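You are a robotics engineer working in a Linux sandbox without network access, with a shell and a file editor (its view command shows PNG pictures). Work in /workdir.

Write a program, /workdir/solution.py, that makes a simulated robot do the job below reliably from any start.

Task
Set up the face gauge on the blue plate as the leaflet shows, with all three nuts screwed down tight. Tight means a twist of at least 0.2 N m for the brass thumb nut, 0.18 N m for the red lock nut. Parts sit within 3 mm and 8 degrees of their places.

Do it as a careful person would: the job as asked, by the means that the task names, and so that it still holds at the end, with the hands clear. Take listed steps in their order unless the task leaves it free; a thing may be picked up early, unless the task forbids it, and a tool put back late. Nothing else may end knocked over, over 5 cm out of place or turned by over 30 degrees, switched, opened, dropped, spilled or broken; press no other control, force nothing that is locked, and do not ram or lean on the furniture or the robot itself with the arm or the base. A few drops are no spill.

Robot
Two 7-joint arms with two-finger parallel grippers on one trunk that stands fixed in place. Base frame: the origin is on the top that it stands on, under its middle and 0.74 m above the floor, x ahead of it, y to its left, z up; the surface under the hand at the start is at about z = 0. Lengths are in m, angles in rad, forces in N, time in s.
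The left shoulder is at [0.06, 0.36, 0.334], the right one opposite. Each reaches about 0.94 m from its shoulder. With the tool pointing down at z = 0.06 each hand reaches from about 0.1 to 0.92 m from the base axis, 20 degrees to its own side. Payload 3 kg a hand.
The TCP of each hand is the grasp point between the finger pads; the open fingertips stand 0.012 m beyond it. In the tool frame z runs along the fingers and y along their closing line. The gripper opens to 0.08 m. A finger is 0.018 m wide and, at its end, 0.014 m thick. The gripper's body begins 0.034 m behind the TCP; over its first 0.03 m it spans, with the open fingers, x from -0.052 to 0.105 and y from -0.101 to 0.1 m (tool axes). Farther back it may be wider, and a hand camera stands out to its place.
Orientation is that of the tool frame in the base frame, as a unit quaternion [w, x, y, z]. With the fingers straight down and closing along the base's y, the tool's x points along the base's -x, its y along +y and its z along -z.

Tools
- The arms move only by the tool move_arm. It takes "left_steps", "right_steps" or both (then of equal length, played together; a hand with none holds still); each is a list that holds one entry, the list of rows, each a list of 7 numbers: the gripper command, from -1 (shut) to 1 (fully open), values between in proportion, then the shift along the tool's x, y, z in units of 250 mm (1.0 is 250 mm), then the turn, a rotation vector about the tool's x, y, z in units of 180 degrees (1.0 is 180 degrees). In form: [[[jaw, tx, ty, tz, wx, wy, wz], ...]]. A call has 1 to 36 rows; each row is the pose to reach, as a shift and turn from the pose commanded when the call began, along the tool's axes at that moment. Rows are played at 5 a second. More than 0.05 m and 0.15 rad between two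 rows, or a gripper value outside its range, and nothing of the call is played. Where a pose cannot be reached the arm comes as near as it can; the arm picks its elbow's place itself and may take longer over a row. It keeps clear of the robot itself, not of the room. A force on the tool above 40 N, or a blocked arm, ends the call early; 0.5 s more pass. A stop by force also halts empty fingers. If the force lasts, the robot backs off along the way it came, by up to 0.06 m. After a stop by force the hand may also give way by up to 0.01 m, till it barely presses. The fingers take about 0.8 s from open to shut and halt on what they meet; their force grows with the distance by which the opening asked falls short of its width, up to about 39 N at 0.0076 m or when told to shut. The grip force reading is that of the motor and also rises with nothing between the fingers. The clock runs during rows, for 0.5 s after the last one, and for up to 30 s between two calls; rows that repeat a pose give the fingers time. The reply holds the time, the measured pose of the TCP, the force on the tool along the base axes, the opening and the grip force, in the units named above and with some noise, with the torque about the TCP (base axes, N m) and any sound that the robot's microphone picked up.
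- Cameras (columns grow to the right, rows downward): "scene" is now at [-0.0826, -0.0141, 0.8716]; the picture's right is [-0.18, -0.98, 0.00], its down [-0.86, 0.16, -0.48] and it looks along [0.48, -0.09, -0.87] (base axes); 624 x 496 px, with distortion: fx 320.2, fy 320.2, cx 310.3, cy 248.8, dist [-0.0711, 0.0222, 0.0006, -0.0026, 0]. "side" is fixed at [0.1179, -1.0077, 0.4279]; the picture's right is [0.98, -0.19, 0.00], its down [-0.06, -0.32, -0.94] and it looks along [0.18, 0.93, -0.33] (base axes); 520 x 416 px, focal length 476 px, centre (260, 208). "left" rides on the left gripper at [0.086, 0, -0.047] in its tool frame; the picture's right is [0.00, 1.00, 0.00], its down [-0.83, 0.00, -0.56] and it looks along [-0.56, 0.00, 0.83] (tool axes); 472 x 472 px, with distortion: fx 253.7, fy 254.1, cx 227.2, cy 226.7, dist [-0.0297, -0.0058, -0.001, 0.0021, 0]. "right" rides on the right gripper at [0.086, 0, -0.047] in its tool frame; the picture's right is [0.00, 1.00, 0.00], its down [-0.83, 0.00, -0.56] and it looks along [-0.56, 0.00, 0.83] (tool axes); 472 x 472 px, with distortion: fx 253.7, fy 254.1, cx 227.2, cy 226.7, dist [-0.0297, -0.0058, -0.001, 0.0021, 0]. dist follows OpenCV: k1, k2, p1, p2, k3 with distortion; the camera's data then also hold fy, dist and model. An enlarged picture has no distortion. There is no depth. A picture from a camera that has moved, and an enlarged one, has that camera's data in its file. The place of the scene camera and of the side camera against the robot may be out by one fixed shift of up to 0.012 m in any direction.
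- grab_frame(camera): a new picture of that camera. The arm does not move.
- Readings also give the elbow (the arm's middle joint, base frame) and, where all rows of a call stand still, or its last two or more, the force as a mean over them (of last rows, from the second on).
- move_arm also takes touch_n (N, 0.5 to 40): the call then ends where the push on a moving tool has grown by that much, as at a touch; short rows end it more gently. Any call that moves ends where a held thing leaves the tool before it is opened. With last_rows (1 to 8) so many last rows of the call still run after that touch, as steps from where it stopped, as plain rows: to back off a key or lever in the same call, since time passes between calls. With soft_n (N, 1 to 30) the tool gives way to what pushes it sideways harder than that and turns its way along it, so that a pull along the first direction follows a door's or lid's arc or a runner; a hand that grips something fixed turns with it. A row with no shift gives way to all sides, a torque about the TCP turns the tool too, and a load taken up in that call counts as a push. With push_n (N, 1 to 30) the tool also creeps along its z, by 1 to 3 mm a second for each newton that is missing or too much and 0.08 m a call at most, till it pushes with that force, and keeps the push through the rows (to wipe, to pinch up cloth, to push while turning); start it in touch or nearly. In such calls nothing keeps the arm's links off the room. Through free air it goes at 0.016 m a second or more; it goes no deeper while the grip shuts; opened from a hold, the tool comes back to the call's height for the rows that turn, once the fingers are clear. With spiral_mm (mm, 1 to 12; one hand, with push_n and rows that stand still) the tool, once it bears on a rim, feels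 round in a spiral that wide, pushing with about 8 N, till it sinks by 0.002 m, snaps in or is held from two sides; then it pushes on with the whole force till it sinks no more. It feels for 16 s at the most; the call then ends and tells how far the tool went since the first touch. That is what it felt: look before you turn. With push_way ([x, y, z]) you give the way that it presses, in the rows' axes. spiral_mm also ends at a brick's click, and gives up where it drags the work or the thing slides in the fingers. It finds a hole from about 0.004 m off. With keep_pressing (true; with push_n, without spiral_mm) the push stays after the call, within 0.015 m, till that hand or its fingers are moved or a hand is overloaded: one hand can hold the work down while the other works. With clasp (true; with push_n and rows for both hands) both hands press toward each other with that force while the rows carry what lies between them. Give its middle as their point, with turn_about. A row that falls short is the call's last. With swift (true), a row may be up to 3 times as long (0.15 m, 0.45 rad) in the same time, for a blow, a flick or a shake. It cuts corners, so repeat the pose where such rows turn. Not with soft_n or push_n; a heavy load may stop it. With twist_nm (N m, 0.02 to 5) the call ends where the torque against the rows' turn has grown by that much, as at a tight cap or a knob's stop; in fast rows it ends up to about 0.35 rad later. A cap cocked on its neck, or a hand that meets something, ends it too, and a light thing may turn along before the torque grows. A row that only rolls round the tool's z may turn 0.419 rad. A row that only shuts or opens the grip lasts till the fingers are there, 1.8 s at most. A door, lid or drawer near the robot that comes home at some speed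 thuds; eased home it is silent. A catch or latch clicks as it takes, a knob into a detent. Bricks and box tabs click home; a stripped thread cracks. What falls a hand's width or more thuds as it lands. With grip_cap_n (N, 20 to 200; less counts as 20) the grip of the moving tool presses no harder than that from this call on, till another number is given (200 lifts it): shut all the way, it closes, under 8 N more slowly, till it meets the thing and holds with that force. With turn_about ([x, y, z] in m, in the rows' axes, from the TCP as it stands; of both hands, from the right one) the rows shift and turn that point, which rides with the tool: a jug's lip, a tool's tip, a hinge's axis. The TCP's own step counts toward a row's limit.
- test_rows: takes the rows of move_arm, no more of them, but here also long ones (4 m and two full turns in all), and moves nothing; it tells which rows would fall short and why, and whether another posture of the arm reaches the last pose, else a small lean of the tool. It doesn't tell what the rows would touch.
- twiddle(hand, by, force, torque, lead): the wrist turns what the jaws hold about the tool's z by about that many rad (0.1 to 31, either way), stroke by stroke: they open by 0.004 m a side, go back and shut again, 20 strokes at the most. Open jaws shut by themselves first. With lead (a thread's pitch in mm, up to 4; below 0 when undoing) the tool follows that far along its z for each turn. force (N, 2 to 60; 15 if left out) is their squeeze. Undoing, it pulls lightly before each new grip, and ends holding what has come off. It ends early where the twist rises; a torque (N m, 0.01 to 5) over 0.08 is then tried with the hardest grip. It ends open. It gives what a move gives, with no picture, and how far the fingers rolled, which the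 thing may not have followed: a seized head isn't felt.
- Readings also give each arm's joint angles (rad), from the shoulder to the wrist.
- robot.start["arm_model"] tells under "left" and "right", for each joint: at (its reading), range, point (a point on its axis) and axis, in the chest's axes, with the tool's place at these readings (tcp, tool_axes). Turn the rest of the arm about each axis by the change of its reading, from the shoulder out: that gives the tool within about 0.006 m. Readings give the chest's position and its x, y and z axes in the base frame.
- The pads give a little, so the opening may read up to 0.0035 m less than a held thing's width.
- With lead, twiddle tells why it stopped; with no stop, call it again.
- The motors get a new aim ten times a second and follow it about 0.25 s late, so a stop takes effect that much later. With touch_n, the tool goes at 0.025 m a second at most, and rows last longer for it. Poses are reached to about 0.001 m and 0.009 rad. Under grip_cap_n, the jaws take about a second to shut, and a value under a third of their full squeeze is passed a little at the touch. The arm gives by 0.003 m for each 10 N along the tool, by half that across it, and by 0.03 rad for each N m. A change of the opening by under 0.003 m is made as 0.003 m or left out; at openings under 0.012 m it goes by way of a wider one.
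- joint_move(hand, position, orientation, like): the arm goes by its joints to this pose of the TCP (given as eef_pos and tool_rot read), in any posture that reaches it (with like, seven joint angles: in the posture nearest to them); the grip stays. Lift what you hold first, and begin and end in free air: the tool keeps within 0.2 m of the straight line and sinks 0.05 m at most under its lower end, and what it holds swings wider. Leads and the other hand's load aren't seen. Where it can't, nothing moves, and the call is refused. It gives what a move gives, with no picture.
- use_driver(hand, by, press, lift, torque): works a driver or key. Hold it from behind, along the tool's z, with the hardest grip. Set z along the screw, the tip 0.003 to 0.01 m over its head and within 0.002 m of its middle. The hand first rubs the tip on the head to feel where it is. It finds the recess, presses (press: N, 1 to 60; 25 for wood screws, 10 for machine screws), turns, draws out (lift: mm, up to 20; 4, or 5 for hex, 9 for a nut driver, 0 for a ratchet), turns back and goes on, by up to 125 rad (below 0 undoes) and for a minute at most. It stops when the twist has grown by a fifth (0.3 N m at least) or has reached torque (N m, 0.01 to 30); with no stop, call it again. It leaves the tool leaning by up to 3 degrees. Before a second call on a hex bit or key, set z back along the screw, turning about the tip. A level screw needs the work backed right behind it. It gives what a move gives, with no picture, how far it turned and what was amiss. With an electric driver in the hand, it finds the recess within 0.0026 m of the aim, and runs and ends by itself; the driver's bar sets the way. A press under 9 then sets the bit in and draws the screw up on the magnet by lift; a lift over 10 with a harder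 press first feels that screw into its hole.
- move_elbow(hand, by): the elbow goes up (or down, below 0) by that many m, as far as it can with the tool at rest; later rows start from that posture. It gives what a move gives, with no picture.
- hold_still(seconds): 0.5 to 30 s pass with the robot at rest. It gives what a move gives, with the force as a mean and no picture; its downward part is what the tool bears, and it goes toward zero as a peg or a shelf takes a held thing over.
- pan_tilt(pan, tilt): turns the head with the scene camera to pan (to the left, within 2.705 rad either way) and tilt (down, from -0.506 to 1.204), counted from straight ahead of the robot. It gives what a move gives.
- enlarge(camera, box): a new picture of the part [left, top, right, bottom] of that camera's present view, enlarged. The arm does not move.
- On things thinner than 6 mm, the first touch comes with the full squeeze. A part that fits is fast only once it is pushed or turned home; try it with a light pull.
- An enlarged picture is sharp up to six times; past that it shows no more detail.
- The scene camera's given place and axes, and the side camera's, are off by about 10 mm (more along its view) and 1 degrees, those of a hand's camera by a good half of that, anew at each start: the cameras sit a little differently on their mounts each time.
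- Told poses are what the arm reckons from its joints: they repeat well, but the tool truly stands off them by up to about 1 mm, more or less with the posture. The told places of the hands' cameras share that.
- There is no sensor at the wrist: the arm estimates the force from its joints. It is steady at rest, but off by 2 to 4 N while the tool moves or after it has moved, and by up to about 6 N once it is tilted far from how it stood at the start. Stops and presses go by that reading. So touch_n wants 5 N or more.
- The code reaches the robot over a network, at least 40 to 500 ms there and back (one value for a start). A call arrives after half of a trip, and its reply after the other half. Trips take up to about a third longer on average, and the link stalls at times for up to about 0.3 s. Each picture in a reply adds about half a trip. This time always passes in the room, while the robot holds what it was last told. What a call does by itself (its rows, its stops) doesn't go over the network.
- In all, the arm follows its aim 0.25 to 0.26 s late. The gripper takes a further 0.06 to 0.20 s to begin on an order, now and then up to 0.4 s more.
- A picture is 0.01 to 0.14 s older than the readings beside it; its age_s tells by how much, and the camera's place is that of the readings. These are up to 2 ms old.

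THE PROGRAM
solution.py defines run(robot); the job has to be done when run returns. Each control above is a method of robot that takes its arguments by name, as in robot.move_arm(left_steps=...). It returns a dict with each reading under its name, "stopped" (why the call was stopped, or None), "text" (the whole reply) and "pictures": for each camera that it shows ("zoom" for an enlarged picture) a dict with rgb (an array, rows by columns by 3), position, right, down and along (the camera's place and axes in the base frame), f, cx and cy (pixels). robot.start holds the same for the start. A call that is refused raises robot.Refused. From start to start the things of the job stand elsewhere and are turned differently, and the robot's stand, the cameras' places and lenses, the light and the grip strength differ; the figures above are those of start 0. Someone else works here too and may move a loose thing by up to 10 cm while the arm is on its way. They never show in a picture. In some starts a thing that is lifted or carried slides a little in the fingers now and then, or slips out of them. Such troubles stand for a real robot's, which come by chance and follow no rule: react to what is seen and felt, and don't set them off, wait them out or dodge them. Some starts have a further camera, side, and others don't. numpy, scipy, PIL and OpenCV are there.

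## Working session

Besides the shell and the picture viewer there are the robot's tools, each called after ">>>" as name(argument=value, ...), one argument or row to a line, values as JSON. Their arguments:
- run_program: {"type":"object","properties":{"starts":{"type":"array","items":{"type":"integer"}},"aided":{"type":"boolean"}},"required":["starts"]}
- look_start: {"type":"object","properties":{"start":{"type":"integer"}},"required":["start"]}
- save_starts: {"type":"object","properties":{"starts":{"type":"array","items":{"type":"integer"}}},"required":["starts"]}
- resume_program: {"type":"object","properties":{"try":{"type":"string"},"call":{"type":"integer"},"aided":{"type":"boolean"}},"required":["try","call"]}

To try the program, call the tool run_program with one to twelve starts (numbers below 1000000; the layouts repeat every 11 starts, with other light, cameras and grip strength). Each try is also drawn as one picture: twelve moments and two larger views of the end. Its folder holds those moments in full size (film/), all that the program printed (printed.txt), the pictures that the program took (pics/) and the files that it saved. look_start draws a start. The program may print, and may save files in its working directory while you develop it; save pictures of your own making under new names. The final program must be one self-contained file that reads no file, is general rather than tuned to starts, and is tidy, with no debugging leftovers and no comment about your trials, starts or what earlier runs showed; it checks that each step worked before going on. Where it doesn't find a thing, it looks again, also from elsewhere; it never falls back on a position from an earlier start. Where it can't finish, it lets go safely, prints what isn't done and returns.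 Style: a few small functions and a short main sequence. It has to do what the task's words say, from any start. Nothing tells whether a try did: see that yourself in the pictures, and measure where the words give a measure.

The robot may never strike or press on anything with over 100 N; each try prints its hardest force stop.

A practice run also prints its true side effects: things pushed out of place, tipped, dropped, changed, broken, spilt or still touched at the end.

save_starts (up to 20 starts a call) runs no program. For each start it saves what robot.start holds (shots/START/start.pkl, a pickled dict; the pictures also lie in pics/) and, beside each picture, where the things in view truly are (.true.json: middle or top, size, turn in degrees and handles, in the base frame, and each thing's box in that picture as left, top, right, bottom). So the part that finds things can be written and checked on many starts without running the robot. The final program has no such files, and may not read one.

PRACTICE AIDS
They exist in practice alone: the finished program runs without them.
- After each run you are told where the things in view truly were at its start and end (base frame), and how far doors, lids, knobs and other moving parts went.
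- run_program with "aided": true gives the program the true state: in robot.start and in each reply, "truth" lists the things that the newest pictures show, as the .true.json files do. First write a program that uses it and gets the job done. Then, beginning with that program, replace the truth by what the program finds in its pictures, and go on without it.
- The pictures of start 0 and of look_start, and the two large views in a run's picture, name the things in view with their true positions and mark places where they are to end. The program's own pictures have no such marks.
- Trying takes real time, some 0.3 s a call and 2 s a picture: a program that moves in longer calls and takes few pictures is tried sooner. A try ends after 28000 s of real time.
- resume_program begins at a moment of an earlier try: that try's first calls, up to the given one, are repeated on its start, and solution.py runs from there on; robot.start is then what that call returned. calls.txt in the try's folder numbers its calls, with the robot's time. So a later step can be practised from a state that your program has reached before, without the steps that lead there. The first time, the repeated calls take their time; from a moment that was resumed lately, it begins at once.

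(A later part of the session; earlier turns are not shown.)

```bash
cd /workdir && cat src/00_head* src/05_debug* src/10_shapes* src/20_models* src/25_kinds*
```

```text
"""Builds the face gauge on the blue plate, part by part in the order of the leaflet.

Every thing has a small solid model. The models are matched to the edges in the pictures, which gives
the poses of the things and the true mounts of the cameras. Grips and arm postures are chosen against
a point cloud of what was seen, and each step is checked by eye and by touch before the next begins.
"""
import collections
import copy
import functools
import itertools
import math

import cv2
import numpy as np
from numpy.lib.stride_tricks import sliding_window_view
from scipy.optimize import least_squares
from scipy.sparse.csgraph import dijkstra
from scipy.spatial import ConvexHull, cKDTree
from scipy.spatial.transform import Rotation

MM = 0.001
DEG = math.pi / 180
X, Y, Z = np.eye(3)
RANDOM = np.random.default_rng(0)


class Trouble(Exception):
    """A step that did not work out."""


class Lost(Trouble):
    """A thing that is no longer where it was thought to be."""

    def __init__(self, thing, near, message):
        super().__init__(message)
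        self.thing, self.near = thing, np.array(near)


# ---------------------------------------------------------------- poses

def pose(position=(0, 0, 0), rotation=None):
    T = np.eye(4)
    T[:3, 3] = position
    if rotation is not None:
        T[:3, :3] = rotation
    return T


def shift(x=0.0, y=0.0, z=0.0):
    return pose((x, y, z))


def turn(vector):
    return pose(rotation=cv2.Rodrigues(np.asarray(vector, float))[0])


def rotvec(T):
    return Rotation.from_matrix(T[:3, :3]).as_rotvec()


def inverse(T):
    return pose(-T[:3, :3].T @ T[:3, 3], T[:3, :3].T)


def apply(T, points):
    return np.asarray(points) @ T[:3, :3].T + T[:3, 3]


def unit(v):
    return v / np.maximum(np.linalg.norm(v, axis=-1, keepdims=True), 1e-12)


def nudge(T, step):
    """T shifted by step[:3] and turned about its own origin by step[3:], both in the outer axes."""
    return pose(T[:3, 3] + step[:3], turn(step[3:])[:3, :3] @ T[:3, :3])


def change(A, B):
    """The step for which nudge(A, step) is B."""
    return np.r_[B[:3, 3] - A[:3, 3], rotvec(B @ inverse(A))]


def gap(A, B):
    """Distance and angle between two poses."""
    step = change(A, B)
    return np.linalg.norm(step[:3]), np.linalg.norm(step[3:])


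def angle(a, b):
    return math.acos(np.clip(unit(a) @ unit(b), -1, 1))


def swing(a, b):
    """The least turn that takes direction a to direction b."""
    axis = np.cross(a, b)
    if np.linalg.norm(axis) < 1e-9:
        axis = np.cross(a, X if abs(a[0]) < 0.9 else Y)
    return turn(unit(axis) * angle(a, b))


def heading(T):
    return math.atan2(T[1, 0], T[0, 0])


import pickle, time, os  # DEBUG
T0, RECORD = time.time(), []  # DEBUG
def log(*a):  # DEBUG
    if "OFFLINE" in globals(): return print(*[np.round(x, 4).tolist() if isinstance(x, (np.ndarray, float, np.floating)) else x for x in a]) if OFFLINE else None  # DEBUG
    with open("log.txt", "a") as f: print(f"[{time.time() - T0:4.0f}|{time.process_time():3.0f}]", *[np.round(x, 4).tolist() if isinstance(x, (np.ndarray, float, np.floating)) else x for x in a], file=f)  # DEBUG
def record(view):  # DEBUG
    RECORD.append(1); view.number = len(RECORD)  # DEBUG
    if "OFFLINE" not in globals(): pickle.dump(dict(camera=view.camera, png=cv2.imencode(".png", view.rgb)[1], f=view.f, centre=view.centre, told=view.told, pose=view.pose, tool=getattr(view, "tool", None), width=getattr(view, "width", None)), open(f"view_{view.number:03d}.pkl", "wb"))  # DEBUG
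def describe(grip):  # DEBUG
    return f"tcp {(grip.tool[:3, 3] / MM).round(1).tolist()} z {grip.tool[:3, 2].round(2).tolist()} x {grip.tool[:3, 0].round(1).tolist()} w {grip.width / MM:.0f} c {grip.cost:.1f}"  # DEBUG
def brief(reply):  # DEBUG
    return [l for l in reply["text"].split("\n") if not l.startswith(("left_", "right_", "chest", "head", "t: ", "left joints", "right joints"))]  # DEBUG


# ---------------------------------------------------------------- solid models

def block(x, y, z):
    """Corners of a box, from its three ranges in mm."""
    return np.array(list(itertools.product(x, y, z))) * MM


def circle(radius, z, at=(0, 0), sides=32):
    a = np.arange(sides) * 2 * math.pi / sides
    return np.c_[at[0] + radius * np.cos(a), at[1] + radius * np.sin(a), np.full(sides, z)] * MM


def square(half, z, at=(0, 0)):
    return np.array([(at[0] + i * half, at[1] + j * half, z) for i, j in ((1, 1), (-1, 1), (-1, -1), (1, -1))]) * MM


def lathe(*profile, at=(0, 0), sides=32):
    """Corners of a round solid, from (radius, z) pairs in mm."""
    return np.vstack([circle(radius, z, at, sides) for radius, z in profile])


def along(a, b, step):
    count = max(1, round(np.linalg.norm(b - a) / step))
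    return a + np.outer((np.arange(count) + 0.5) / count, b - a)


class Shape:
    """A union of convex solids, with the rims of holes drawn on it as (corners, outward normal)."""

    def __init__(self, solids, rims=(), step=1.5 * MM, spacing=3 * MM):
        self.solids, self.corners = solids, np.vstack(solids)
        self.middle = (self.corners.min(0) + self.corners.max(0)) / 2
        self.boxes = np.array([(corners.min(0), corners.max(0)) for corners in solids])
        self.radius = np.linalg.norm(self.corners - self.middle, axis=1).max()
        self.planes, edges, skin = [], [], []
        for corners in solids:
            hull = ConvexHull(corners)
            self.planes.append(np.unique(hull.equations.round(6), axis=0))
            edges += self._hull_edges(hull)
            skin += [self._face_points(corners[face], spacing / 2) for face in hull.simplices]
        for loop, normal in rims:
            edges += [(a, b, normal, normal, True) for a, b in zip(loop, np.roll(loop, 1, 0))]
        rows = [np.r_[p, unit(b - a), n1, n2, sharp] for a, b, n1, n2, sharp in edges for p in along(a, b, step)]
        self.points, self.tangents, self.side1, self.side2, sharp = np.split(np.array(rows), [3, 6, 9, 12], axis=1)
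        self.sharp = sharp[:, 0] > 0
        self.cloud = np.vstack([thin_out(self.corners, spacing / 3), thin_out(np.vstack([self.points[self.sharp]] + skin), spacing)])

    @staticmethod
    def _hull_edges(hull):
        edges = []
        for i, j in np.ndindex(hull.neighbors.shape):
            other = hull.neighbors[i, j]
            n1, n2 = hull.equations[i, :3], hull.equations[other, :3]
            if other > i and n1 @ n2 < 0.9999:
                a, b = hull.points[np.delete(hull.simplices[i], j)]
                edges.append((a, b, n1, n2, n1 @ n2 < 0.92))
        return edges

    @staticmethod
    def _face_points(triangle, spacing):
        count = int(np.linalg.norm(triangle - np.roll(triangle, 1, 0), axis=1).max() / spacing) + 1
        i, j = np.triu_indices(count + 1)
        return np.c_[i, j - i, count - j] / count @ triangle

    def distance(self, points):
        """About how far the points are from the shape; below zero inside it."""
        return np.min([(points @ planes[:, :3].T + planes[:, 3]).max(1) for planes in self.planes], 0)

    def blocks(self, points, eye):
        """Which of the points this shape hides from the eye (all in the shape's frame)."""
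        hidden = np.zeros(len(points), bool)
        rays = unit(eye - points)
        for planes in self.planes:
            rate = rays @ planes[:, :3].T + 1e-12
            reach = -(points @ planes[:, :3].T + planes[:, 3] + 0.15 * MM) / rate
            enter = np.where(rate < 0, reach, 0).max(1, initial=0)
            hidden |= enter < np.where(rate > 0, reach, np.inf).min(1)
        return hidden

    def outline(self, eye):
        """Indices of the edge points that show from the eye."""
        rays = eye - self.points
        faces1, faces2 = (rays * self.side1).sum(1) > 0, (rays * self.side2).sum(1) > 0
        index = np.flatnonzero((faces1 != faces2) | (faces1 & self.sharp))
        return index[~self.blocks(self.points[index], eye)]


def thin_out(points, spacing):
    """The highest of the points in each cell of a grid."""
    points = points[np.argsort(-points[:, 2], kind="stable")]
    cells = np.floor(points / spacing + 0.5).astype(np.int64) + 2 ** 19
    return points[np.unique(cells @ [2 ** 40, 2 ** 20, 1], return_index=True)[1]]


def clearance(shape, T, others):
    """About how near a shape at T comes to any of the (shape, pose) pairs; below zero if they overlap."""
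    gaps = [other.distance(apply(inverse(place) @ T, shape.cloud)).min() for other, place in others
            if np.linalg.norm(apply(T, shape.middle) - apply(place, other.middle)) < shape.radius + other.radius + 0.03]
    return min(gaps, default=0.03)


# The plate's frame is on its top face at the centre hole, x toward the square socket.
BUTTON_HOLES = [(19.5 * math.cos(a), 19.5 * math.sin(a)) for a in (0, 120 * DEG, -120 * DEG)]
STUDS, PINS, SOCKET = [(0, 50), (0, -50)], [(0, 70), (0, -70)], (77, 0)
PLATE_TOP = 22 * MM
PLATE = Shape([block((-44.85, 99.75), (-94.7, 94.7), (-21.8, 0))]
              + [lathe((4, 0), (4, 49.9), (2.7, 51.4), at=at, sides=16) for at in STUDS]
              + [lathe((2.95, 0), (2.95, 38.8), (1.9, 40), at=at, sides=16) for at in PINS]
              + [lathe((4.9, 0), (4.9, 4), at=at, sides=8) for at in itertools.product((-35.9, 90.8), (-85.7, 85.7))],
              [(circle(6.06, 0), Z), (square(6.12, 0, SOCKET), Z)] + [(circle(4.07, 0, at), Z) for at in BUTTON_HOLES],
              spacing=4 * MM)
LABEL = Shape([block((-45.3, -44.9), (-35.5, 35.5), (-19.5, -5))], step=3 * MM)

# The parts stand in their frames as they do on the plate; z = 0 is the face that they rest on there.
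BUTTON = Shape([lathe((2.7, -12), (3.95, -10.75), (3.95, 0)), lathe((6.03, 0), (6.03, 11.2), (5.2, 12))], step=MM, spacing=2 * MM)
PILOT = Shape([lathe((3.9, -15.4), (5.9, -13.4), (5.9, 0)), lathe((12.23, 0), (12.23, 31.4), (9.8, 33.9))])
RING = Shape([lathe((25.3, 0), (26.05, 0.75), (26.05, 14.5), (25.3, 15.25), sides=48)],
             [(circle(13.5, 15.25), Z), (circle(13.5, 0), -Z)])
SLEEVE = Shape([lathe((8.5, 0), (9.03, 0.53), (9.03, 26.77), (8.5, 27.3))], [(circle(5.37, 27.3), Z), (circle(5.37, 0), -Z)], step=MM)
CLAMP = Shape([np.vstack([block((-28.8, 14.3), (-10.85, 10.85), (0, 11)), block((30.9,), (-5.95, 5.95), (0, 4.35))])],
              [(circle(radius, z, at), side) for radius, at in ((4.44, (0, 0)), (3.41, (-20, 0)))
               for z, side in ((11, Z), (0, -Z))])
BRASS_NUT, RED_NUT = (Shape([lathe((collar, 0), (collar, 3.9)), lathe((knurl - 0.88, 3.9), (knurl, 4.78), (knurl, 14.12), (knurl - 0.88, 15))],
                            [(circle(bore, 15), Z), (circle(bore, 0), -Z)])
                      for collar, knurl, bore in ((9.13, 13.12, 4.3), (8.75, 12.62, 3.32)))
COLUMN = Shape([np.vstack([square(4.5, -17), square(5.95, -15.5), square(5.95, 0)]), block((-9.8, 9.8), (-9.8, 9.8), (0, 58.2)),
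                np.vstack([square(5.95, 58.2), square(5.95, 69.9), square(4.4, 71.5)]),
                lathe((2.85, 71.5), (2.85, 83.4), (1.9, 84.4), sides=16)])
DIAL_HEAD = np.array([-57.4, 0, 40.85]) * MM
DIAL = Shape([block((-67, 13.9), (-11.7, 11.7), (0, 13.9)), lathe((20.7, -7.85), (20.7, 7.9))[:, [2, 0, 1]] + DIAL_HEAD,
              lathe((3.95, -14.1), (3.95, 20.2), at=(-57.4, 0), sides=16), lathe((1.85, -30.2), (1.85, -14.1), at=(-57.4, 0), sides=16)],
             [(square(6.75, 0), -Z), (square(6.75, 13.9), Z), (circle(18.6, -7.85)[:, [2, 0, 1]] + DIAL_HEAD, -X)])

# Things that only stand about; z = 0 is the table.
RACK = Shape([block((-49.8, 49.8), (-84.8, 84.8), (0, 22))],
             [(circle(4.07, 22, (-24.9, y)), Z) for y in (-20, 20, 59.7)] + [(circle(6.06, 22, (25, 44.9)), Z)], step=3 * MM)
STAND = Shape([block((-49.7, 49.7), (-34.6, 34.6), (0, 7.8)), block((-24.8, 36.8), (-7, 7), (7.8, 42.4)),
               block((21, 30), (-4.5, 4.5), (42.4, 50))], step=3 * MM)
LEAFLET = Shape([np.vstack([block((0, 193), (-210, 210), (0,)), block((0,), (-210, 210), (3,)), block((134, 140), (-210, 210), (265,))])],
                step=5 * MM, spacing=6 * MM)

# The robot's mast and the foot of an arm, in the base frame and in the arm's own.
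MAST = Shape([lathe((50, 0), (50, 49)), lathe((48, 49), (35, 88)), block((-115, 74), (-26.5, 26.5), (87, 107)),
              np.vstack([circle(16, 107), circle(18, 720, (-120, 0))])], step=0.005, spacing=0.005)
FOOT = Shape([np.vstack([circle(75, 0), circle(62, 140), block((-155, -20), (-100, 100), (0, 15)),
                         block((-125, -60), (-60, 60), (15, 125))])], step=0.02, spacing=0.01)
# The robot will not come closer than this to its own mast and feet, or with one arm to the other.
GUARD = 28 * MM
GUARDED = {MAST: Shape([np.vstack([circle(16, 0), MAST.solids[-1]])], step=0.01, spacing=0.008), FOOT: FOOT}


def hand_boxes(opening):
    """The boxes (low and high corner, tool frame) that make up a hand; the first two are the pads."""
    half = opening / MM / 2
    fingers = [((-9, half, -7), (9, half + 14.5, 12)), ((-10, half + 7, -20), (10, half + 24, -7)),
               ((-10.5, half + 10, -34), (10.5, half + 27, -20))]
    pairs = [box for low, high in fingers
             for box in ((low, high), ((low[0], -high[1], low[2]), (high[0], -low[1], high[2])))]
    body = [((-21, -101, -55), (21, 101, -34)), ((-30, -103, -105), (30, 103, -55)),
            ((-48, -48, -150), (48, 48, -100)), ((-32, -100, -140), (32, 100, -100)),
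            ((-52, -30, -80), (-25, 30, -40)), ((74, -13, -75), (106, 13, -38)), ((25, -6, -100), (80, 6, -58))]
    return np.array(pairs + body) * MM


class Kind:
    """A kind of thing: its model, its paint, how many turns about z leave it the same, and which of its
    directions may point up: when it rests firmly, and when it is propped or poised."""

    def __init__(self, name, shape, paint, order, rests, others=()):
        self.name, self.shape, self.paint, self.order = name, shape, paint, order
        self.rests, self.ups = (list(unit(np.array(ups, float))) for ups in (rests, [*rests, *others]))

    def lying(self, up, yaw, level=0.0):
        """Its pose over the origin when it rests on that level with that side up."""
        return shift(z=level - (self.shape.corners @ up).min()) @ turn(yaw * Z) @ swing(up, Z)

    def nearest(self, T, like):
        """Of the poses that are the same as T for this kind, the one that is turned most like the other."""
        R = (inverse(T) @ like)[:2, :2]
        spin, step = math.atan2(R[1, 0] - R[0, 1], R[0, 0] + R[1, 1]), 2 * math.pi / self.order
        return T @ turn((spin if self.order == ROUND else round(spin / step) * step) * Z)

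    def yaws(self, up):
        if self.order == ROUND and abs(up[2]) > 0.99:
            return [0.0]
        return np.linspace(0, 2 * math.pi, max(16, round(self.shape.radius * 900)), endpoint=False)


ROUND = 24
KINDS = {kind.name: kind for kind in (
    Kind("rack", RACK, "grey", 1, [Z]),
    Kind("stand", STAND, "grey", 1, [Z]),
    Kind("dial", DIAL, "black", 1, [(0, 4.43, 1), (0, -4.43, 1), (-0.42, 0, 1)], [(-0.12, 0, 1), X, (-0.66, 0, -1)]),
    Kind("column", COLUMN, "silver", 4, [X], [Z]),
    Kind("ring", RING, "mirror", ROUND, [Z], [X]),
    Kind("clamp", CLAMP, "black", 1, [Z, -Z, Y, -Y]),
    Kind("pilot", PILOT, "black", ROUND, [Z, X, -Z], [(1.2, 0, 1)]),
    Kind("red nut", RED_NUT, "red", ROUND, [Z, -Z], [X]),
    Kind("brass nut", BRASS_NUT, "brass", ROUND, [Z, -Z], [X]),
    Kind("sleeve", SLEEVE, "silver", ROUND, [Z, X]),
    Kind("button", BUTTON, "silver", ROUND, [Z, X, -Z]))}
LOOKALIKES = [[KINDS[name] for name in names] for names in (
    ["rack"], ["stand"], ["dial"], ["column"], ["ring"], ["clamp", "pilot"], ["red nut"], ["brass nut"], ["sleeve", "button"])]
COUNTS = {"clamp": 2, "brass nut": 2, "sleeve": 2, "button": 3}
IN_RACK = shift(24.9 * MM, -14.7 * MM, 22 * MM)
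```

```bash
cd /workdir && cat src/30_vision* src/35_finding*
```

```text
# ---------------------------------------------------------------- pictures and edge matching

class View:
    """One undistorted picture with the pose of its camera."""

    def __init__(self, camera, picture, mount):
        self.camera, self.rgb = camera, np.asarray(picture["rgb"])
        self.f, self.centre = picture["f"], np.array([picture["cx"], picture["cy"]])
        axes = Rotation.from_matrix(np.c_[picture["right"], picture["down"], picture["along"]]).as_matrix()
        self.told = pose(picture["position"], axes)
        self.pose = self.told @ mount
        self.size = np.array(self.rgb.shape[1::-1])
        self.covers = []

    def slopes(self):
        """Gradients of the three colours over their local level: across the columns, then down the rows."""
        sharp, level = (cv2.GaussianBlur(self.rgb.astype(np.float32), (0, 0), blur) for blur in (0.9, 6))
        return [cv2.Sobel(sharp, -1, *order, scale=1 / 8) / (level + 25) for order in ((1, 0), (0, 1))]

    def reduced(self, factor):
        """The same picture with fewer pixels."""
        small = copy.copy(self)
        if factor < 0.9:
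            vars(small).pop("slopes", None)
            small.rgb = cv2.resize(self.rgb, None, fx=factor, fy=factor, interpolation=cv2.INTER_AREA)
            small.f, small.centre = self.f * factor, (self.centre + 0.5) * factor - 0.5
            small.size = np.array(small.rgb.shape[1::-1])
        return small

    def within(self, frame):
        """The same picture, with its poses given in that frame."""
        local = copy.copy(self)
        local.pose, local.covers = inverse(frame) @ self.pose, [(shape, inverse(frame) @ T) for shape, T in self.covers]
        return local

    def project(self, points):
        local = apply(inverse(self.pose), points)
        return self.centre + self.f * local[..., :2] / np.maximum(local[..., 2:], 1e-3)

    def rays(self, pixels):
        flat = (np.asarray(pixels, float) - self.centre) / self.f
        return unit(np.concatenate([flat, np.ones_like(flat[..., :1])], -1) @ self.pose[:3, :3].T)

    def on_level(self, pixels, z):
        rays = self.rays(pixels)
        return self.pose[:3, 3] + rays * (z - self.pose[2, 3]) / rays[..., 2:]

    def scale(self, point):
        """Pixels per metre at a point."""
        return self.f / max(1e-3, (point - self.pose[:3, 3]) @ self.pose[:3, 2])

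    def inside(self, pixels, border=2):
        return ((pixels > border) & (pixels < self.size - 1 - border)).all(-1)

    def edges(self, shape, T, covers=()):
        """The model's edges that show: points in space, pixels and unit normals in the picture."""
        index = shape.outline(apply(inverse(T), self.pose[:3, 3]))
        points = apply(T, shape.points[index])
        pixels = self.project(points)
        run = self.project(points + 0.1 * MM * shape.tangents[index] @ T[:3, :3].T) - pixels
        keep = self.inside(pixels) & (np.linalg.norm(run, axis=1) > 0.02 * MM * self.scale(T[:3, 3]))
        keep[keep] = unhidden(points[keep], self.pose[:3, 3], [*self.covers, *covers])
        return points[keep], pixels[keep], unit(run[keep] @ [[0, 1], [-1, 0]])

    def contrast(self, pixels, normals):
        """Strength of an edge with these normals at these pixels (rows: normals, columns: samples)."""
        u, v = np.moveaxis(pixels.astype(np.float32), -1, 0)
        gx, gy = (cv2.remap(slope, u, v, cv2.INTER_LINEAR) for slope in self.slopes)
        nx, ny = normals[:, None, None, 0], normals[:, None, None, 1]
        across, aside = np.linalg.norm(gx * nx + gy * ny, axis=-1), np.linalg.norm(gy * nx - gx * ny, axis=-1)
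        return np.maximum(across - aside, 0)

    def match(self, shape, T, reach, covers=()):
        """For each model edge point, the picture's edge within reach pixels of it.

        Gives the points, the picture normals, the offsets along them and the weights."""
        points, pixels, normals = self.edges(shape, T, covers)
        if len(points) < 4:
            return points[:0], normals[:0], np.zeros(0), np.zeros(0)
        steps = np.arange(-math.ceil(reach) - 1, math.ceil(reach) + 1.01, 0.5 if reach < 4 else 1.0)
        power = self.contrast(pixels[:, None] + steps[:, None] * normals[:, None], normals)
        before, here, after = power[:, :-2], power[:, 1:-1], power[:, 2:]
        merit = saturate(here) * ((here >= before) & (here > after)) * np.exp(-(steps[1:-1] / reach) ** 2)
        row, best = np.arange(len(points)), merit.argmax(1)
        bend = (before - 2 * here + after)[row, best]
        offset = steps[1 + best] + (steps[1] - steps[0]) * np.clip((after - before)[row, best] / (-2 * bend + 1e-9), -0.5, 0.5)
        return points, normals, offset, saturate(here[row, best]) * (merit[row, best] > 0)

    def sensitivity(self, points, normals, origin):
        """Pixels moved along the normals for a nudge of the points about origin."""
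        local = apply(inverse(self.pose), points)
        depth = local[:, 2:]
        push = np.c_[normals, -(normals * local[:, :2]).sum(1, keepdims=True) / depth] * self.f / depth
        push = push @ self.pose[:3, :3].T
        return np.c_[push, np.cross(points - origin, push)]


def unhidden(points, eye, covers):
    """Which points none of the (shape, pose) pairs hides from the eye."""
    clear, rays = np.ones(len(points), bool), unit(points - eye)
    for shape, T in covers:
        near = np.flatnonzero(np.linalg.norm(np.cross(apply(T, shape.middle) - eye, rays), axis=1) < shape.radius)
        if len(near):
            back = inverse(T)
            clear[near] &= ~shape.blocks(apply(back, points[near]), apply(back, eye))
    return clear


def saturate(power):
    return power ** 2 / (power ** 2 + 0.025 ** 2)


FREE = np.array([0.02, 0.02, 0.02, 0.3, 0.3, 0.3])


def fit(views, shape, T, slack=FREE, reaches=(10, 7, 5, 4, 3, 2, 2), covers=()):
    """The pose near T at which the model's edges lie on those of the pictures.

    slack tells how far each of the six parts of a nudge may be expected to go."""
    start = T
    for reach in reaches:
        stiffness = np.diag(1 / np.square(slack))
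        normal, pull = stiffness.copy(), stiffness @ change(T, start)
        for view in views:
            points, normals, offsets, weights = view.match(shape, T, reach, covers)
            rows = view.sensitivity(points, normals, T[:3, 3])
            weights = weights / (1 + (offsets / (0.5 * reach)) ** 2) / (2 * reach)
            normal += rows.T @ (rows * weights[:, None])
            pull += rows.T @ (offsets * weights)
        T = nudge(T, np.linalg.solve(normal, pull))
    return T


def support(views, shape, T, covers=(), reach=2.0):
    """The share of the model's edges that the pictures bear out."""
    found = [weights * np.exp(-(offsets / reach) ** 2)
             for _, _, offsets, weights in (view.match(shape, T, reach, covers) for view in views)]
    found = np.concatenate(found)
    return found.sum() / (len(found) + 5)


UPRIGHT = np.array([0.02, 0.02, 0.0003, 0.002, 0.002, 0.3])
PLATE_MARKS = np.array([(x, y, 0) for x in (-0.04, 0.09) for y in (-0.08, 0.08)])


def sight_plate(view, guess):
    """The plate's pose as one picture has it, from a guess that may be out by centimetres."""
    tries = []
    for dx, dy in itertools.product((0, -0.008, 0.008), repeat=2):
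        T = fit([view], PLATE, shift(dx, dy) @ guess, UPRIGHT + 0.005, (14, 12, 10, 7, 5))
        T = fit([view], PLATE, T, reaches=(5, 4, 3, 2, 2))
        tries.append((support([view], PLATE, T), T))
        if tries[-1][0] > 0.55:
            break
    return max(tries, key=lambda entry: entry[0])


def solve_mounts(sightings, plate):
    """The plate's pose and the cameras' mounts that best agree with (view, plate pose seen) pairs."""
    cameras = sorted({view.camera for view, _ in sightings})
    seen = [apply(inverse(view.pose) @ T, PLATE_MARKS) for view, T in sightings]

    def unpack(x):
        return nudge(plate, x[:6]), {name: nudge(np.eye(4), step) for name, step in zip(cameras, x[6:].reshape(-1, 6))}

    def errors(x):
        T, mounts = unpack(x)
        misses = [apply(view.told @ mounts[view.camera], marks) - apply(T, PLATE_MARKS)
                  for (view, _), marks in zip(sightings, seen)]
        priors = x[6:].reshape(-1, 6) / [0.005, 0.005, 0.005, 0.01, 0.01, 0.01]
        return np.r_[np.ravel(misses) / (0.5 * MM), priors.ravel(), (T[2, 3] - PLATE_TOP) / (0.3 * MM), T[:2, 2] / 0.001]

    result = least_squares(errors, np.zeros(6 + 6 * len(cameras)), x_scale=0.01, loss="soft_l1")
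    log("mounts", (result.x[6:].reshape(-1, 6) / [MM, MM, MM, DEG, DEG, DEG]).round(2), "rms", result.fun[:12 * len(seen)].std() * 0.5)  # DEBUG
    return unpack(result.x)


# ---------------------------------------------------------------- finding things

BENCH = np.array([(-0.09, -0.45, 0), (0.2, -0.58, 0), (0.66, -0.58, 0), (0.66, 0.58, 0), (0.2, 0.58, 0), (-0.09, 0.45, 0)])
RESTING = np.array([0.02, 0.02, 0.0001, 0.001, 0.001, 0.3])
LEANING = np.array([0.02, 0.02, 0.003, 0.2, 0.2, 0.3])
BINS, BORDER = 8, 100


def ramp(value, zero, one):
    return np.clip((value - zero) / (one - zero), 0, 1)


def paints(rgb):
    """For each paint, how far each pixel has it; colours are judged against the table's."""
    red, green, blue = np.moveaxis(np.log(cv2.GaussianBlur(rgb.astype(np.float32), (0, 0), 1.0) + 8), -1, 0)
    warmth, light = red - blue, (red + green + blue) / 3
    table = (warmth > 0.08) & (warmth < 0.7) & (light > 3.7)
    if table.mean() < 0.02:
        table[:] = True
    warmth, light = warmth - np.median(warmth[table]), light - np.median(light[table])
    table = (table & (np.abs(warmth) < 0.1)).astype(np.float32)
    light = light - cv2.blur(light * table, (121, 121)) / (cv2.blur(table, (121, 121)) + 0.1)
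    cool = ramp(warmth, -0.07, -0.16)
    plain = cool * ramp(warmth, -0.8, -0.6)
    return {"blue": ramp(warmth, -0.7, -0.9), "red": ramp(red - green, 0.6, 0.9), "cool": cool,
            "brass": ramp(warmth, 0.3, 0.5) * ramp(red - green, 0.7, 0.5),
            "silver": np.maximum(plain * ramp(light, -0.55, -0.25), ramp(light, 0.08, 0.22) * ramp(warmth, 0.2, 0.05)),
            "grey": plain * ramp(light, -0.2, -0.4), "black": ramp(light, -0.6, -1.1) * ramp(warmth, 0.05, -0.1) * ramp(warmth, -1, -0.7)}


def on_bench(point):
    return cv2.pointPolygonTest(BENCH[:, :2].astype(np.float32), point[:2].tolist(), False) >= 0


def fill(mask, pixels, value):
    cv2.fillConvexPoly(mask, cv2.convexHull(np.clip(pixels, -1e4, 1e4).round().astype(np.int32)), value)


class Finder:
    """Searches one picture for things by their paint and outline, leaving out what is already accounted for."""

    def __init__(self, view, known=(), balls=()):
        scale = view.scale(view.on_level(view.size / 2, 0.02))
        self.sharp, self.view = view.reduced(4500 / scale), view.reduced(1400 / scale)
        view = self.view
        self.paints, self.known = paints(view.rgb), []
        # In a coarse picture, the usual way of lying is given the benefit of the doubt.
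        self.doubt = 0.05 if scale < 3000 else 0.01
        self.open = np.zeros(view.rgb.shape[:2], np.uint8)
        ahead = (BENCH - view.pose[:3, 3]) @ view.pose[:3, 2] > 0.02
        fill(self.open, view.project(BENCH) if ahead.all() else box_corners([np.array([(0, 0), view.size])])[0], 1)
        self.open[:3] = self.open[-3:] = self.open[:, :3] = self.open[:, -3:] = 0
        for centre, radius in balls:
            if (centre - view.pose[:3, 3]) @ view.pose[:3, 2] > radius:
                cv2.circle(self.open, view.project(centre).round().astype(int), int(1.2 * radius * view.scale(centre)), 0, -1)
        self.padded = np.zeros((BINS, *np.add(self.open.shape, 2 * BORDER)), np.float32)
        self.strength = self.padded[:, BORDER:-BORDER, BORDER:-BORDER]
        gx, gy = view.slopes
        for i, a in enumerate(np.arange(BINS) * math.pi / BINS):
            c, s = math.cos(a), math.sin(a)
            across, aside = (np.sqrt(np.square(slope).sum(-1)) for slope in (gx * c + gy * s, gy * c - gx * s))
            self.strength[i] = cv2.dilate(saturate(np.maximum(across - aside, 0)), np.ones((3, 3))) * self.open
        self.paints["mirror"] = np.square(self.strength.max(0))
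        for shape, T in known:
            self.account_for(shape, T)

    def account_for(self, shape, T):
        """Takes a thing out of the search, but for its plain faces, before which other things may show."""
        taken = np.zeros_like(self.open)
        for i, corners in enumerate(apply(T, solid) for solid in shape.solids):
            if ((corners - self.view.pose[:3, 3]) @ self.view.pose[:3, 2]).min() > 0.01 and (i or shape is not PLATE):
                fill(taken, self.view.project(corners), 1)
                if shape is RACK:
                    fill(taken, self.view.project(corners[corners[:, 2] > 0.01]), 0)
        self.open &= 1 - cv2.dilate(taken, np.ones((25, 25) if shape is FOOT else (5, 5)))
        taken *= shape not in (RACK, STAND)
        for pixel in self.view.edges(shape, T, self.known)[1].round().astype(int):
            cv2.circle(taken, pixel, 3, 1, -1)
        self.strength[:, taken > 0] *= 0.2
        self.known.append((shape, T))

    def spots(self, kind):
        """The pixels at which a kind's paint stands out, the clearest first."""
        size = 1300 * {"dial": 0.007, "rack": 0.045, "ring": 0.014}.get(kind.name, 0.3 * kind.shape.radius)
        paint = self.paints[kind.paint] * self.open
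        thickness = cv2.GaussianBlur(paint, (0, 0), size) - cv2.blur(paint, (int(7 * size),) * 2)
        while thickness.max() > 0.05:
            spot = np.array(cv2.minMaxLoc(thickness)[3])
            cv2.circle(thickness, spot, int(2.5 * size), 0, -1)
            yield spot

    def samples(self, shape, T, covers=()):
        """Indices into the edge strengths for some points of a model's outline: direction, row and column."""
        _, pixels, normals = self.view.edges(shape, T, covers)
        stride = len(pixels) // 120 + 1
        bins = np.round(np.arctan2(normals[::stride, 1], normals[::stride, 0]) * BINS / math.pi).astype(int) % BINS
        return bins, *pixels[::stride, ::-1].round().astype(int).T

    def slide(self, shape, T, spot, margin):
        """Score and pose of the best match as a model slides to all the places where it covers a pixel, give or take a margin."""
        middle = apply(T, shape.middle)
        T = shift(*self.view.on_level(spot, middle[2]) - middle) @ T
        bins, v, u = self.samples(shape, T)
        if len(bins) < 8:
            return 0.0, T
        grow, step = round(margin * self.view.scale(T[:3, 3])), 1 + int(shape.radius > 0.02)
        low, high = (np.clip(spot - edge([u, v], 1) + way * grow, -BORDER, BORDER) for edge, way in ((np.max, -1), (np.min, 1)))
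        windows = sliding_window_view(self.padded, np.maximum(high - low, 0)[::-1] + 1, (1, 2))[..., ::step, ::step]
        scores = windows[bins, v + BORDER + low[1], u + BORDER + low[0]].sum(0) / (len(bins) + 12)
        _, score, _, offset = cv2.minMaxLoc(scores)
        return score, shift(*np.subtract(*self.view.on_level([spot + low + step * np.array(offset), spot], middle[2]))) @ T

    def levels(self, spot):
        """The heights that a thing seen at this pixel may rest on."""
        point = self.view.on_level(spot, PLATE_TOP)
        raised = any(shape in (PLATE, RACK) and shape.blocks(apply(inverse(T), [point - MM * Z]), Z)[0] for shape, T in self.known)
        return (0.0, PLATE_TOP) if raised else (0.0,)

    def candidates(self, kind, spot, margin=2 * MM):
        """Scored poses of a thing of this kind that shows at that pixel, give or take a margin."""
        rough = [(score, (level, rank), T) for level, (rank, up) in itertools.product(self.levels(spot), enumerate(kind.ups))
                 for score, T in (self.slide(kind.shape, kind.lying(up, yaw, level), spot, margin) for yaw in kind.yaws(up))]
        rough.sort(key=lambda entry: -entry[0])
        firsts = {side: i for i, (_, side, _) in reversed(list(enumerate(rough)))}
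        return [option for i in {*firsts.values(), 1, 2} if i < len(rough) and rough[i][0] > max(0.3, 0.7 * rough[0][0])
                for option in self.polished(kind, rough[i][2], self.doubt * sum(np.sign(rough[i][1]))) if self.has_room(kind, option[1])]

    def polished(self, kind, T, doubt):
        """Scored poses close to T: at rest on its level, and leaning if there is something to lean on."""
        options = [(self.fitted(kind.shape, T, RESTING), doubt)]
        if clearance(kind.shape, options[0][0], self.known) < 5 * MM:
            options.append((self.fitted(kind.shape, options[0][0], LEANING), 0.04 + doubt))
        return [(self.score(kind, T) - doubt, T) for T, doubt in options]

    def has_room(self, kind, T):
        return clearance(kind.shape, T, self.known) > -4 * MM

    def fitted(self, shape, T, slack):
        T = fit([self.view], shape, T, slack, (5, 4, 3, 3, 2, 2), self.known)
        return fit([self.sharp], shape, T, slack, (4, 3, 2, 2), self.known) if self.sharp.f > self.view.f else T

    def score(self, kind, T):
        """How well a thing at T agrees with edges not yet accounted for, with the very edges, and with the paint."""
        fresh = self.strength[self.samples(kind.shape, T, self.known)]
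        return (fresh.sum() / (len(fresh) + 12) + support([self.sharp], kind.shape, T, self.known, 1.5)) / 2 - 0.3 * self.spill(kind, T)

    def spill(self, kind, T):
        """The share of a thing's paint, in and round its outline, that lies outside of it."""
        outlines = [self.view.project(apply(T, corners)) for corners in kind.shape.solids]
        low = np.clip(np.vstack(outlines).min(0).astype(int) - 10, 0, self.view.size - 1)
        high = np.clip(np.vstack(outlines).max(0).astype(int) + 10, low + 1, self.view.size)
        window = np.s_[low[1]:high[1], low[0]:high[0]]
        paint, mask = self.paints[kind.paint][window], np.zeros(self.open[window].shape, np.uint8)
        for outline in outlines:
            fill(mask, outline - low, 1)
        inner, outer = (cv2.dilate(mask, np.ones((size, size))) for size in (3, 15))
        return 1 - (paint * inner).sum() / ((paint * (inner | outer & self.open[window])).sum() + 1)

    def best(self, kind, T):
        """Score and pose of the best match close to T."""
        return max(self.polished(kind, T, 0), key=lambda option: option[0])

    def options(self, kind, count):
        """Scored poses of things of a kind, from spot after spot till so many good ones have turned up."""
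        options, good = [], []
        for spot in itertools.islice(self.spots(kind), 4 if kind.paint == "grey" else 16 + 4 * count):
            for score, T in self.candidates(kind, spot):
                middle = apply(T, kind.shape.middle)
                options += [(score, kind, T)] * on_bench(middle)
                if score > 0.65 and all(np.linalg.norm(middle - other) > kind.shape.radius for other in good):
                    good.append(middle)
            if len(good) >= count:
                break
        return options

    def find(self, wanted, least):
        """Things as (kind, pose), up to the wanted number of each kind; where kinds compete for a spot, the best match has it."""
        options = [option for kind, count in wanted.items() for option in self.options(kind, count) if option[0] > least]
        found = []
        for score, kind, T in sorted(options, key=lambda option: -option[0]):
            if sum(kind is other for other, _ in found) < wanted[kind] and self.has_room(kind, T) and self.score(kind, T) > least:
                found.append((kind, T))
                self.account_for(kind.shape, T)
                log("found", kind.name, score, apply(T, kind.shape.middle), "up", T[2, :3].round(2))  # DEBUG
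        return found


def find_plate(view):
    """The plate's pose from its blue top and its holes, or None."""
    count, labels, stats, _ = cv2.connectedComponentsWithStats((paints(view.rgb)["blue"] > 0.5).astype(np.uint8))
    if count < 2:
        return None
    points = view.on_level(np.argwhere(labels == 1 + stats[1:, cv2.CC_STAT_AREA].argmax())[::7, ::-1], PLATE_TOP)
    middle, _, yaw = cv2.minAreaRect(points[:, :2].astype(np.float32))
    guesses = [shift(*middle, PLATE_TOP) @ turn((yaw + 90 * i) * DEG * Z) @ shift(x=-PLATE.middle[0]) for i in range(4)]
    score, T = max((sight_plate(view, guess) for guess in guesses), key=lambda entry: entry[0])
    log("plate", score, T[:3, 3])  # DEBUG
    return T if score > 0.4 else None


def find_leaflet(view):
    """The leaflet's pose: where its pale face best stands out from the table."""
    pale = cv2.blur(paints(view.rgb)["cool"], (9, 9))
    edge = np.linspace(-0.2, 0.2, 21)
    inner = np.array([(0.005, y, 0.01) for y in edge] + [(0.5 * z, y, z) for y in (-0.2, 0.2) for z in (0.02, 0.04, 0.06, 0.08)])
    outer = np.array([(-0.012, y, 0) for y in edge] + [(0.5 * z, y, z) for y in (-0.225, 0.225) for z in (0.02, 0.04, 0.06, 0.08)])
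    places = np.array(list(itertools.product(np.arange(0.35, 0.66, 0.006), np.arange(-0.4, 0.4, 0.01), [0])))
    best = []
    for yaw in np.arange(-30, 31, 1.5) * DEG:
        pixels = view.project(places[:, None] + apply(turn(yaw * Z), np.vstack([inner, outer]))).astype(np.float32)
        seen = cv2.remap(pale, pixels[..., 0], pixels[..., 1], cv2.INTER_NEAREST)
        scores = seen[:, :len(inner)].mean(1) - seen[:, len(inner):].mean(1)
        best.append((scores.max(), shift(*places[scores.argmax()]) @ turn(yaw * Z)))
    score, T = max(best, key=lambda entry: entry[0])
    log("leaflet", score, T[:3, 3], heading(T) / DEG)  # DEBUG
    return fit([view], LEAFLET, T, RESTING) if score > 0.3 else None
```

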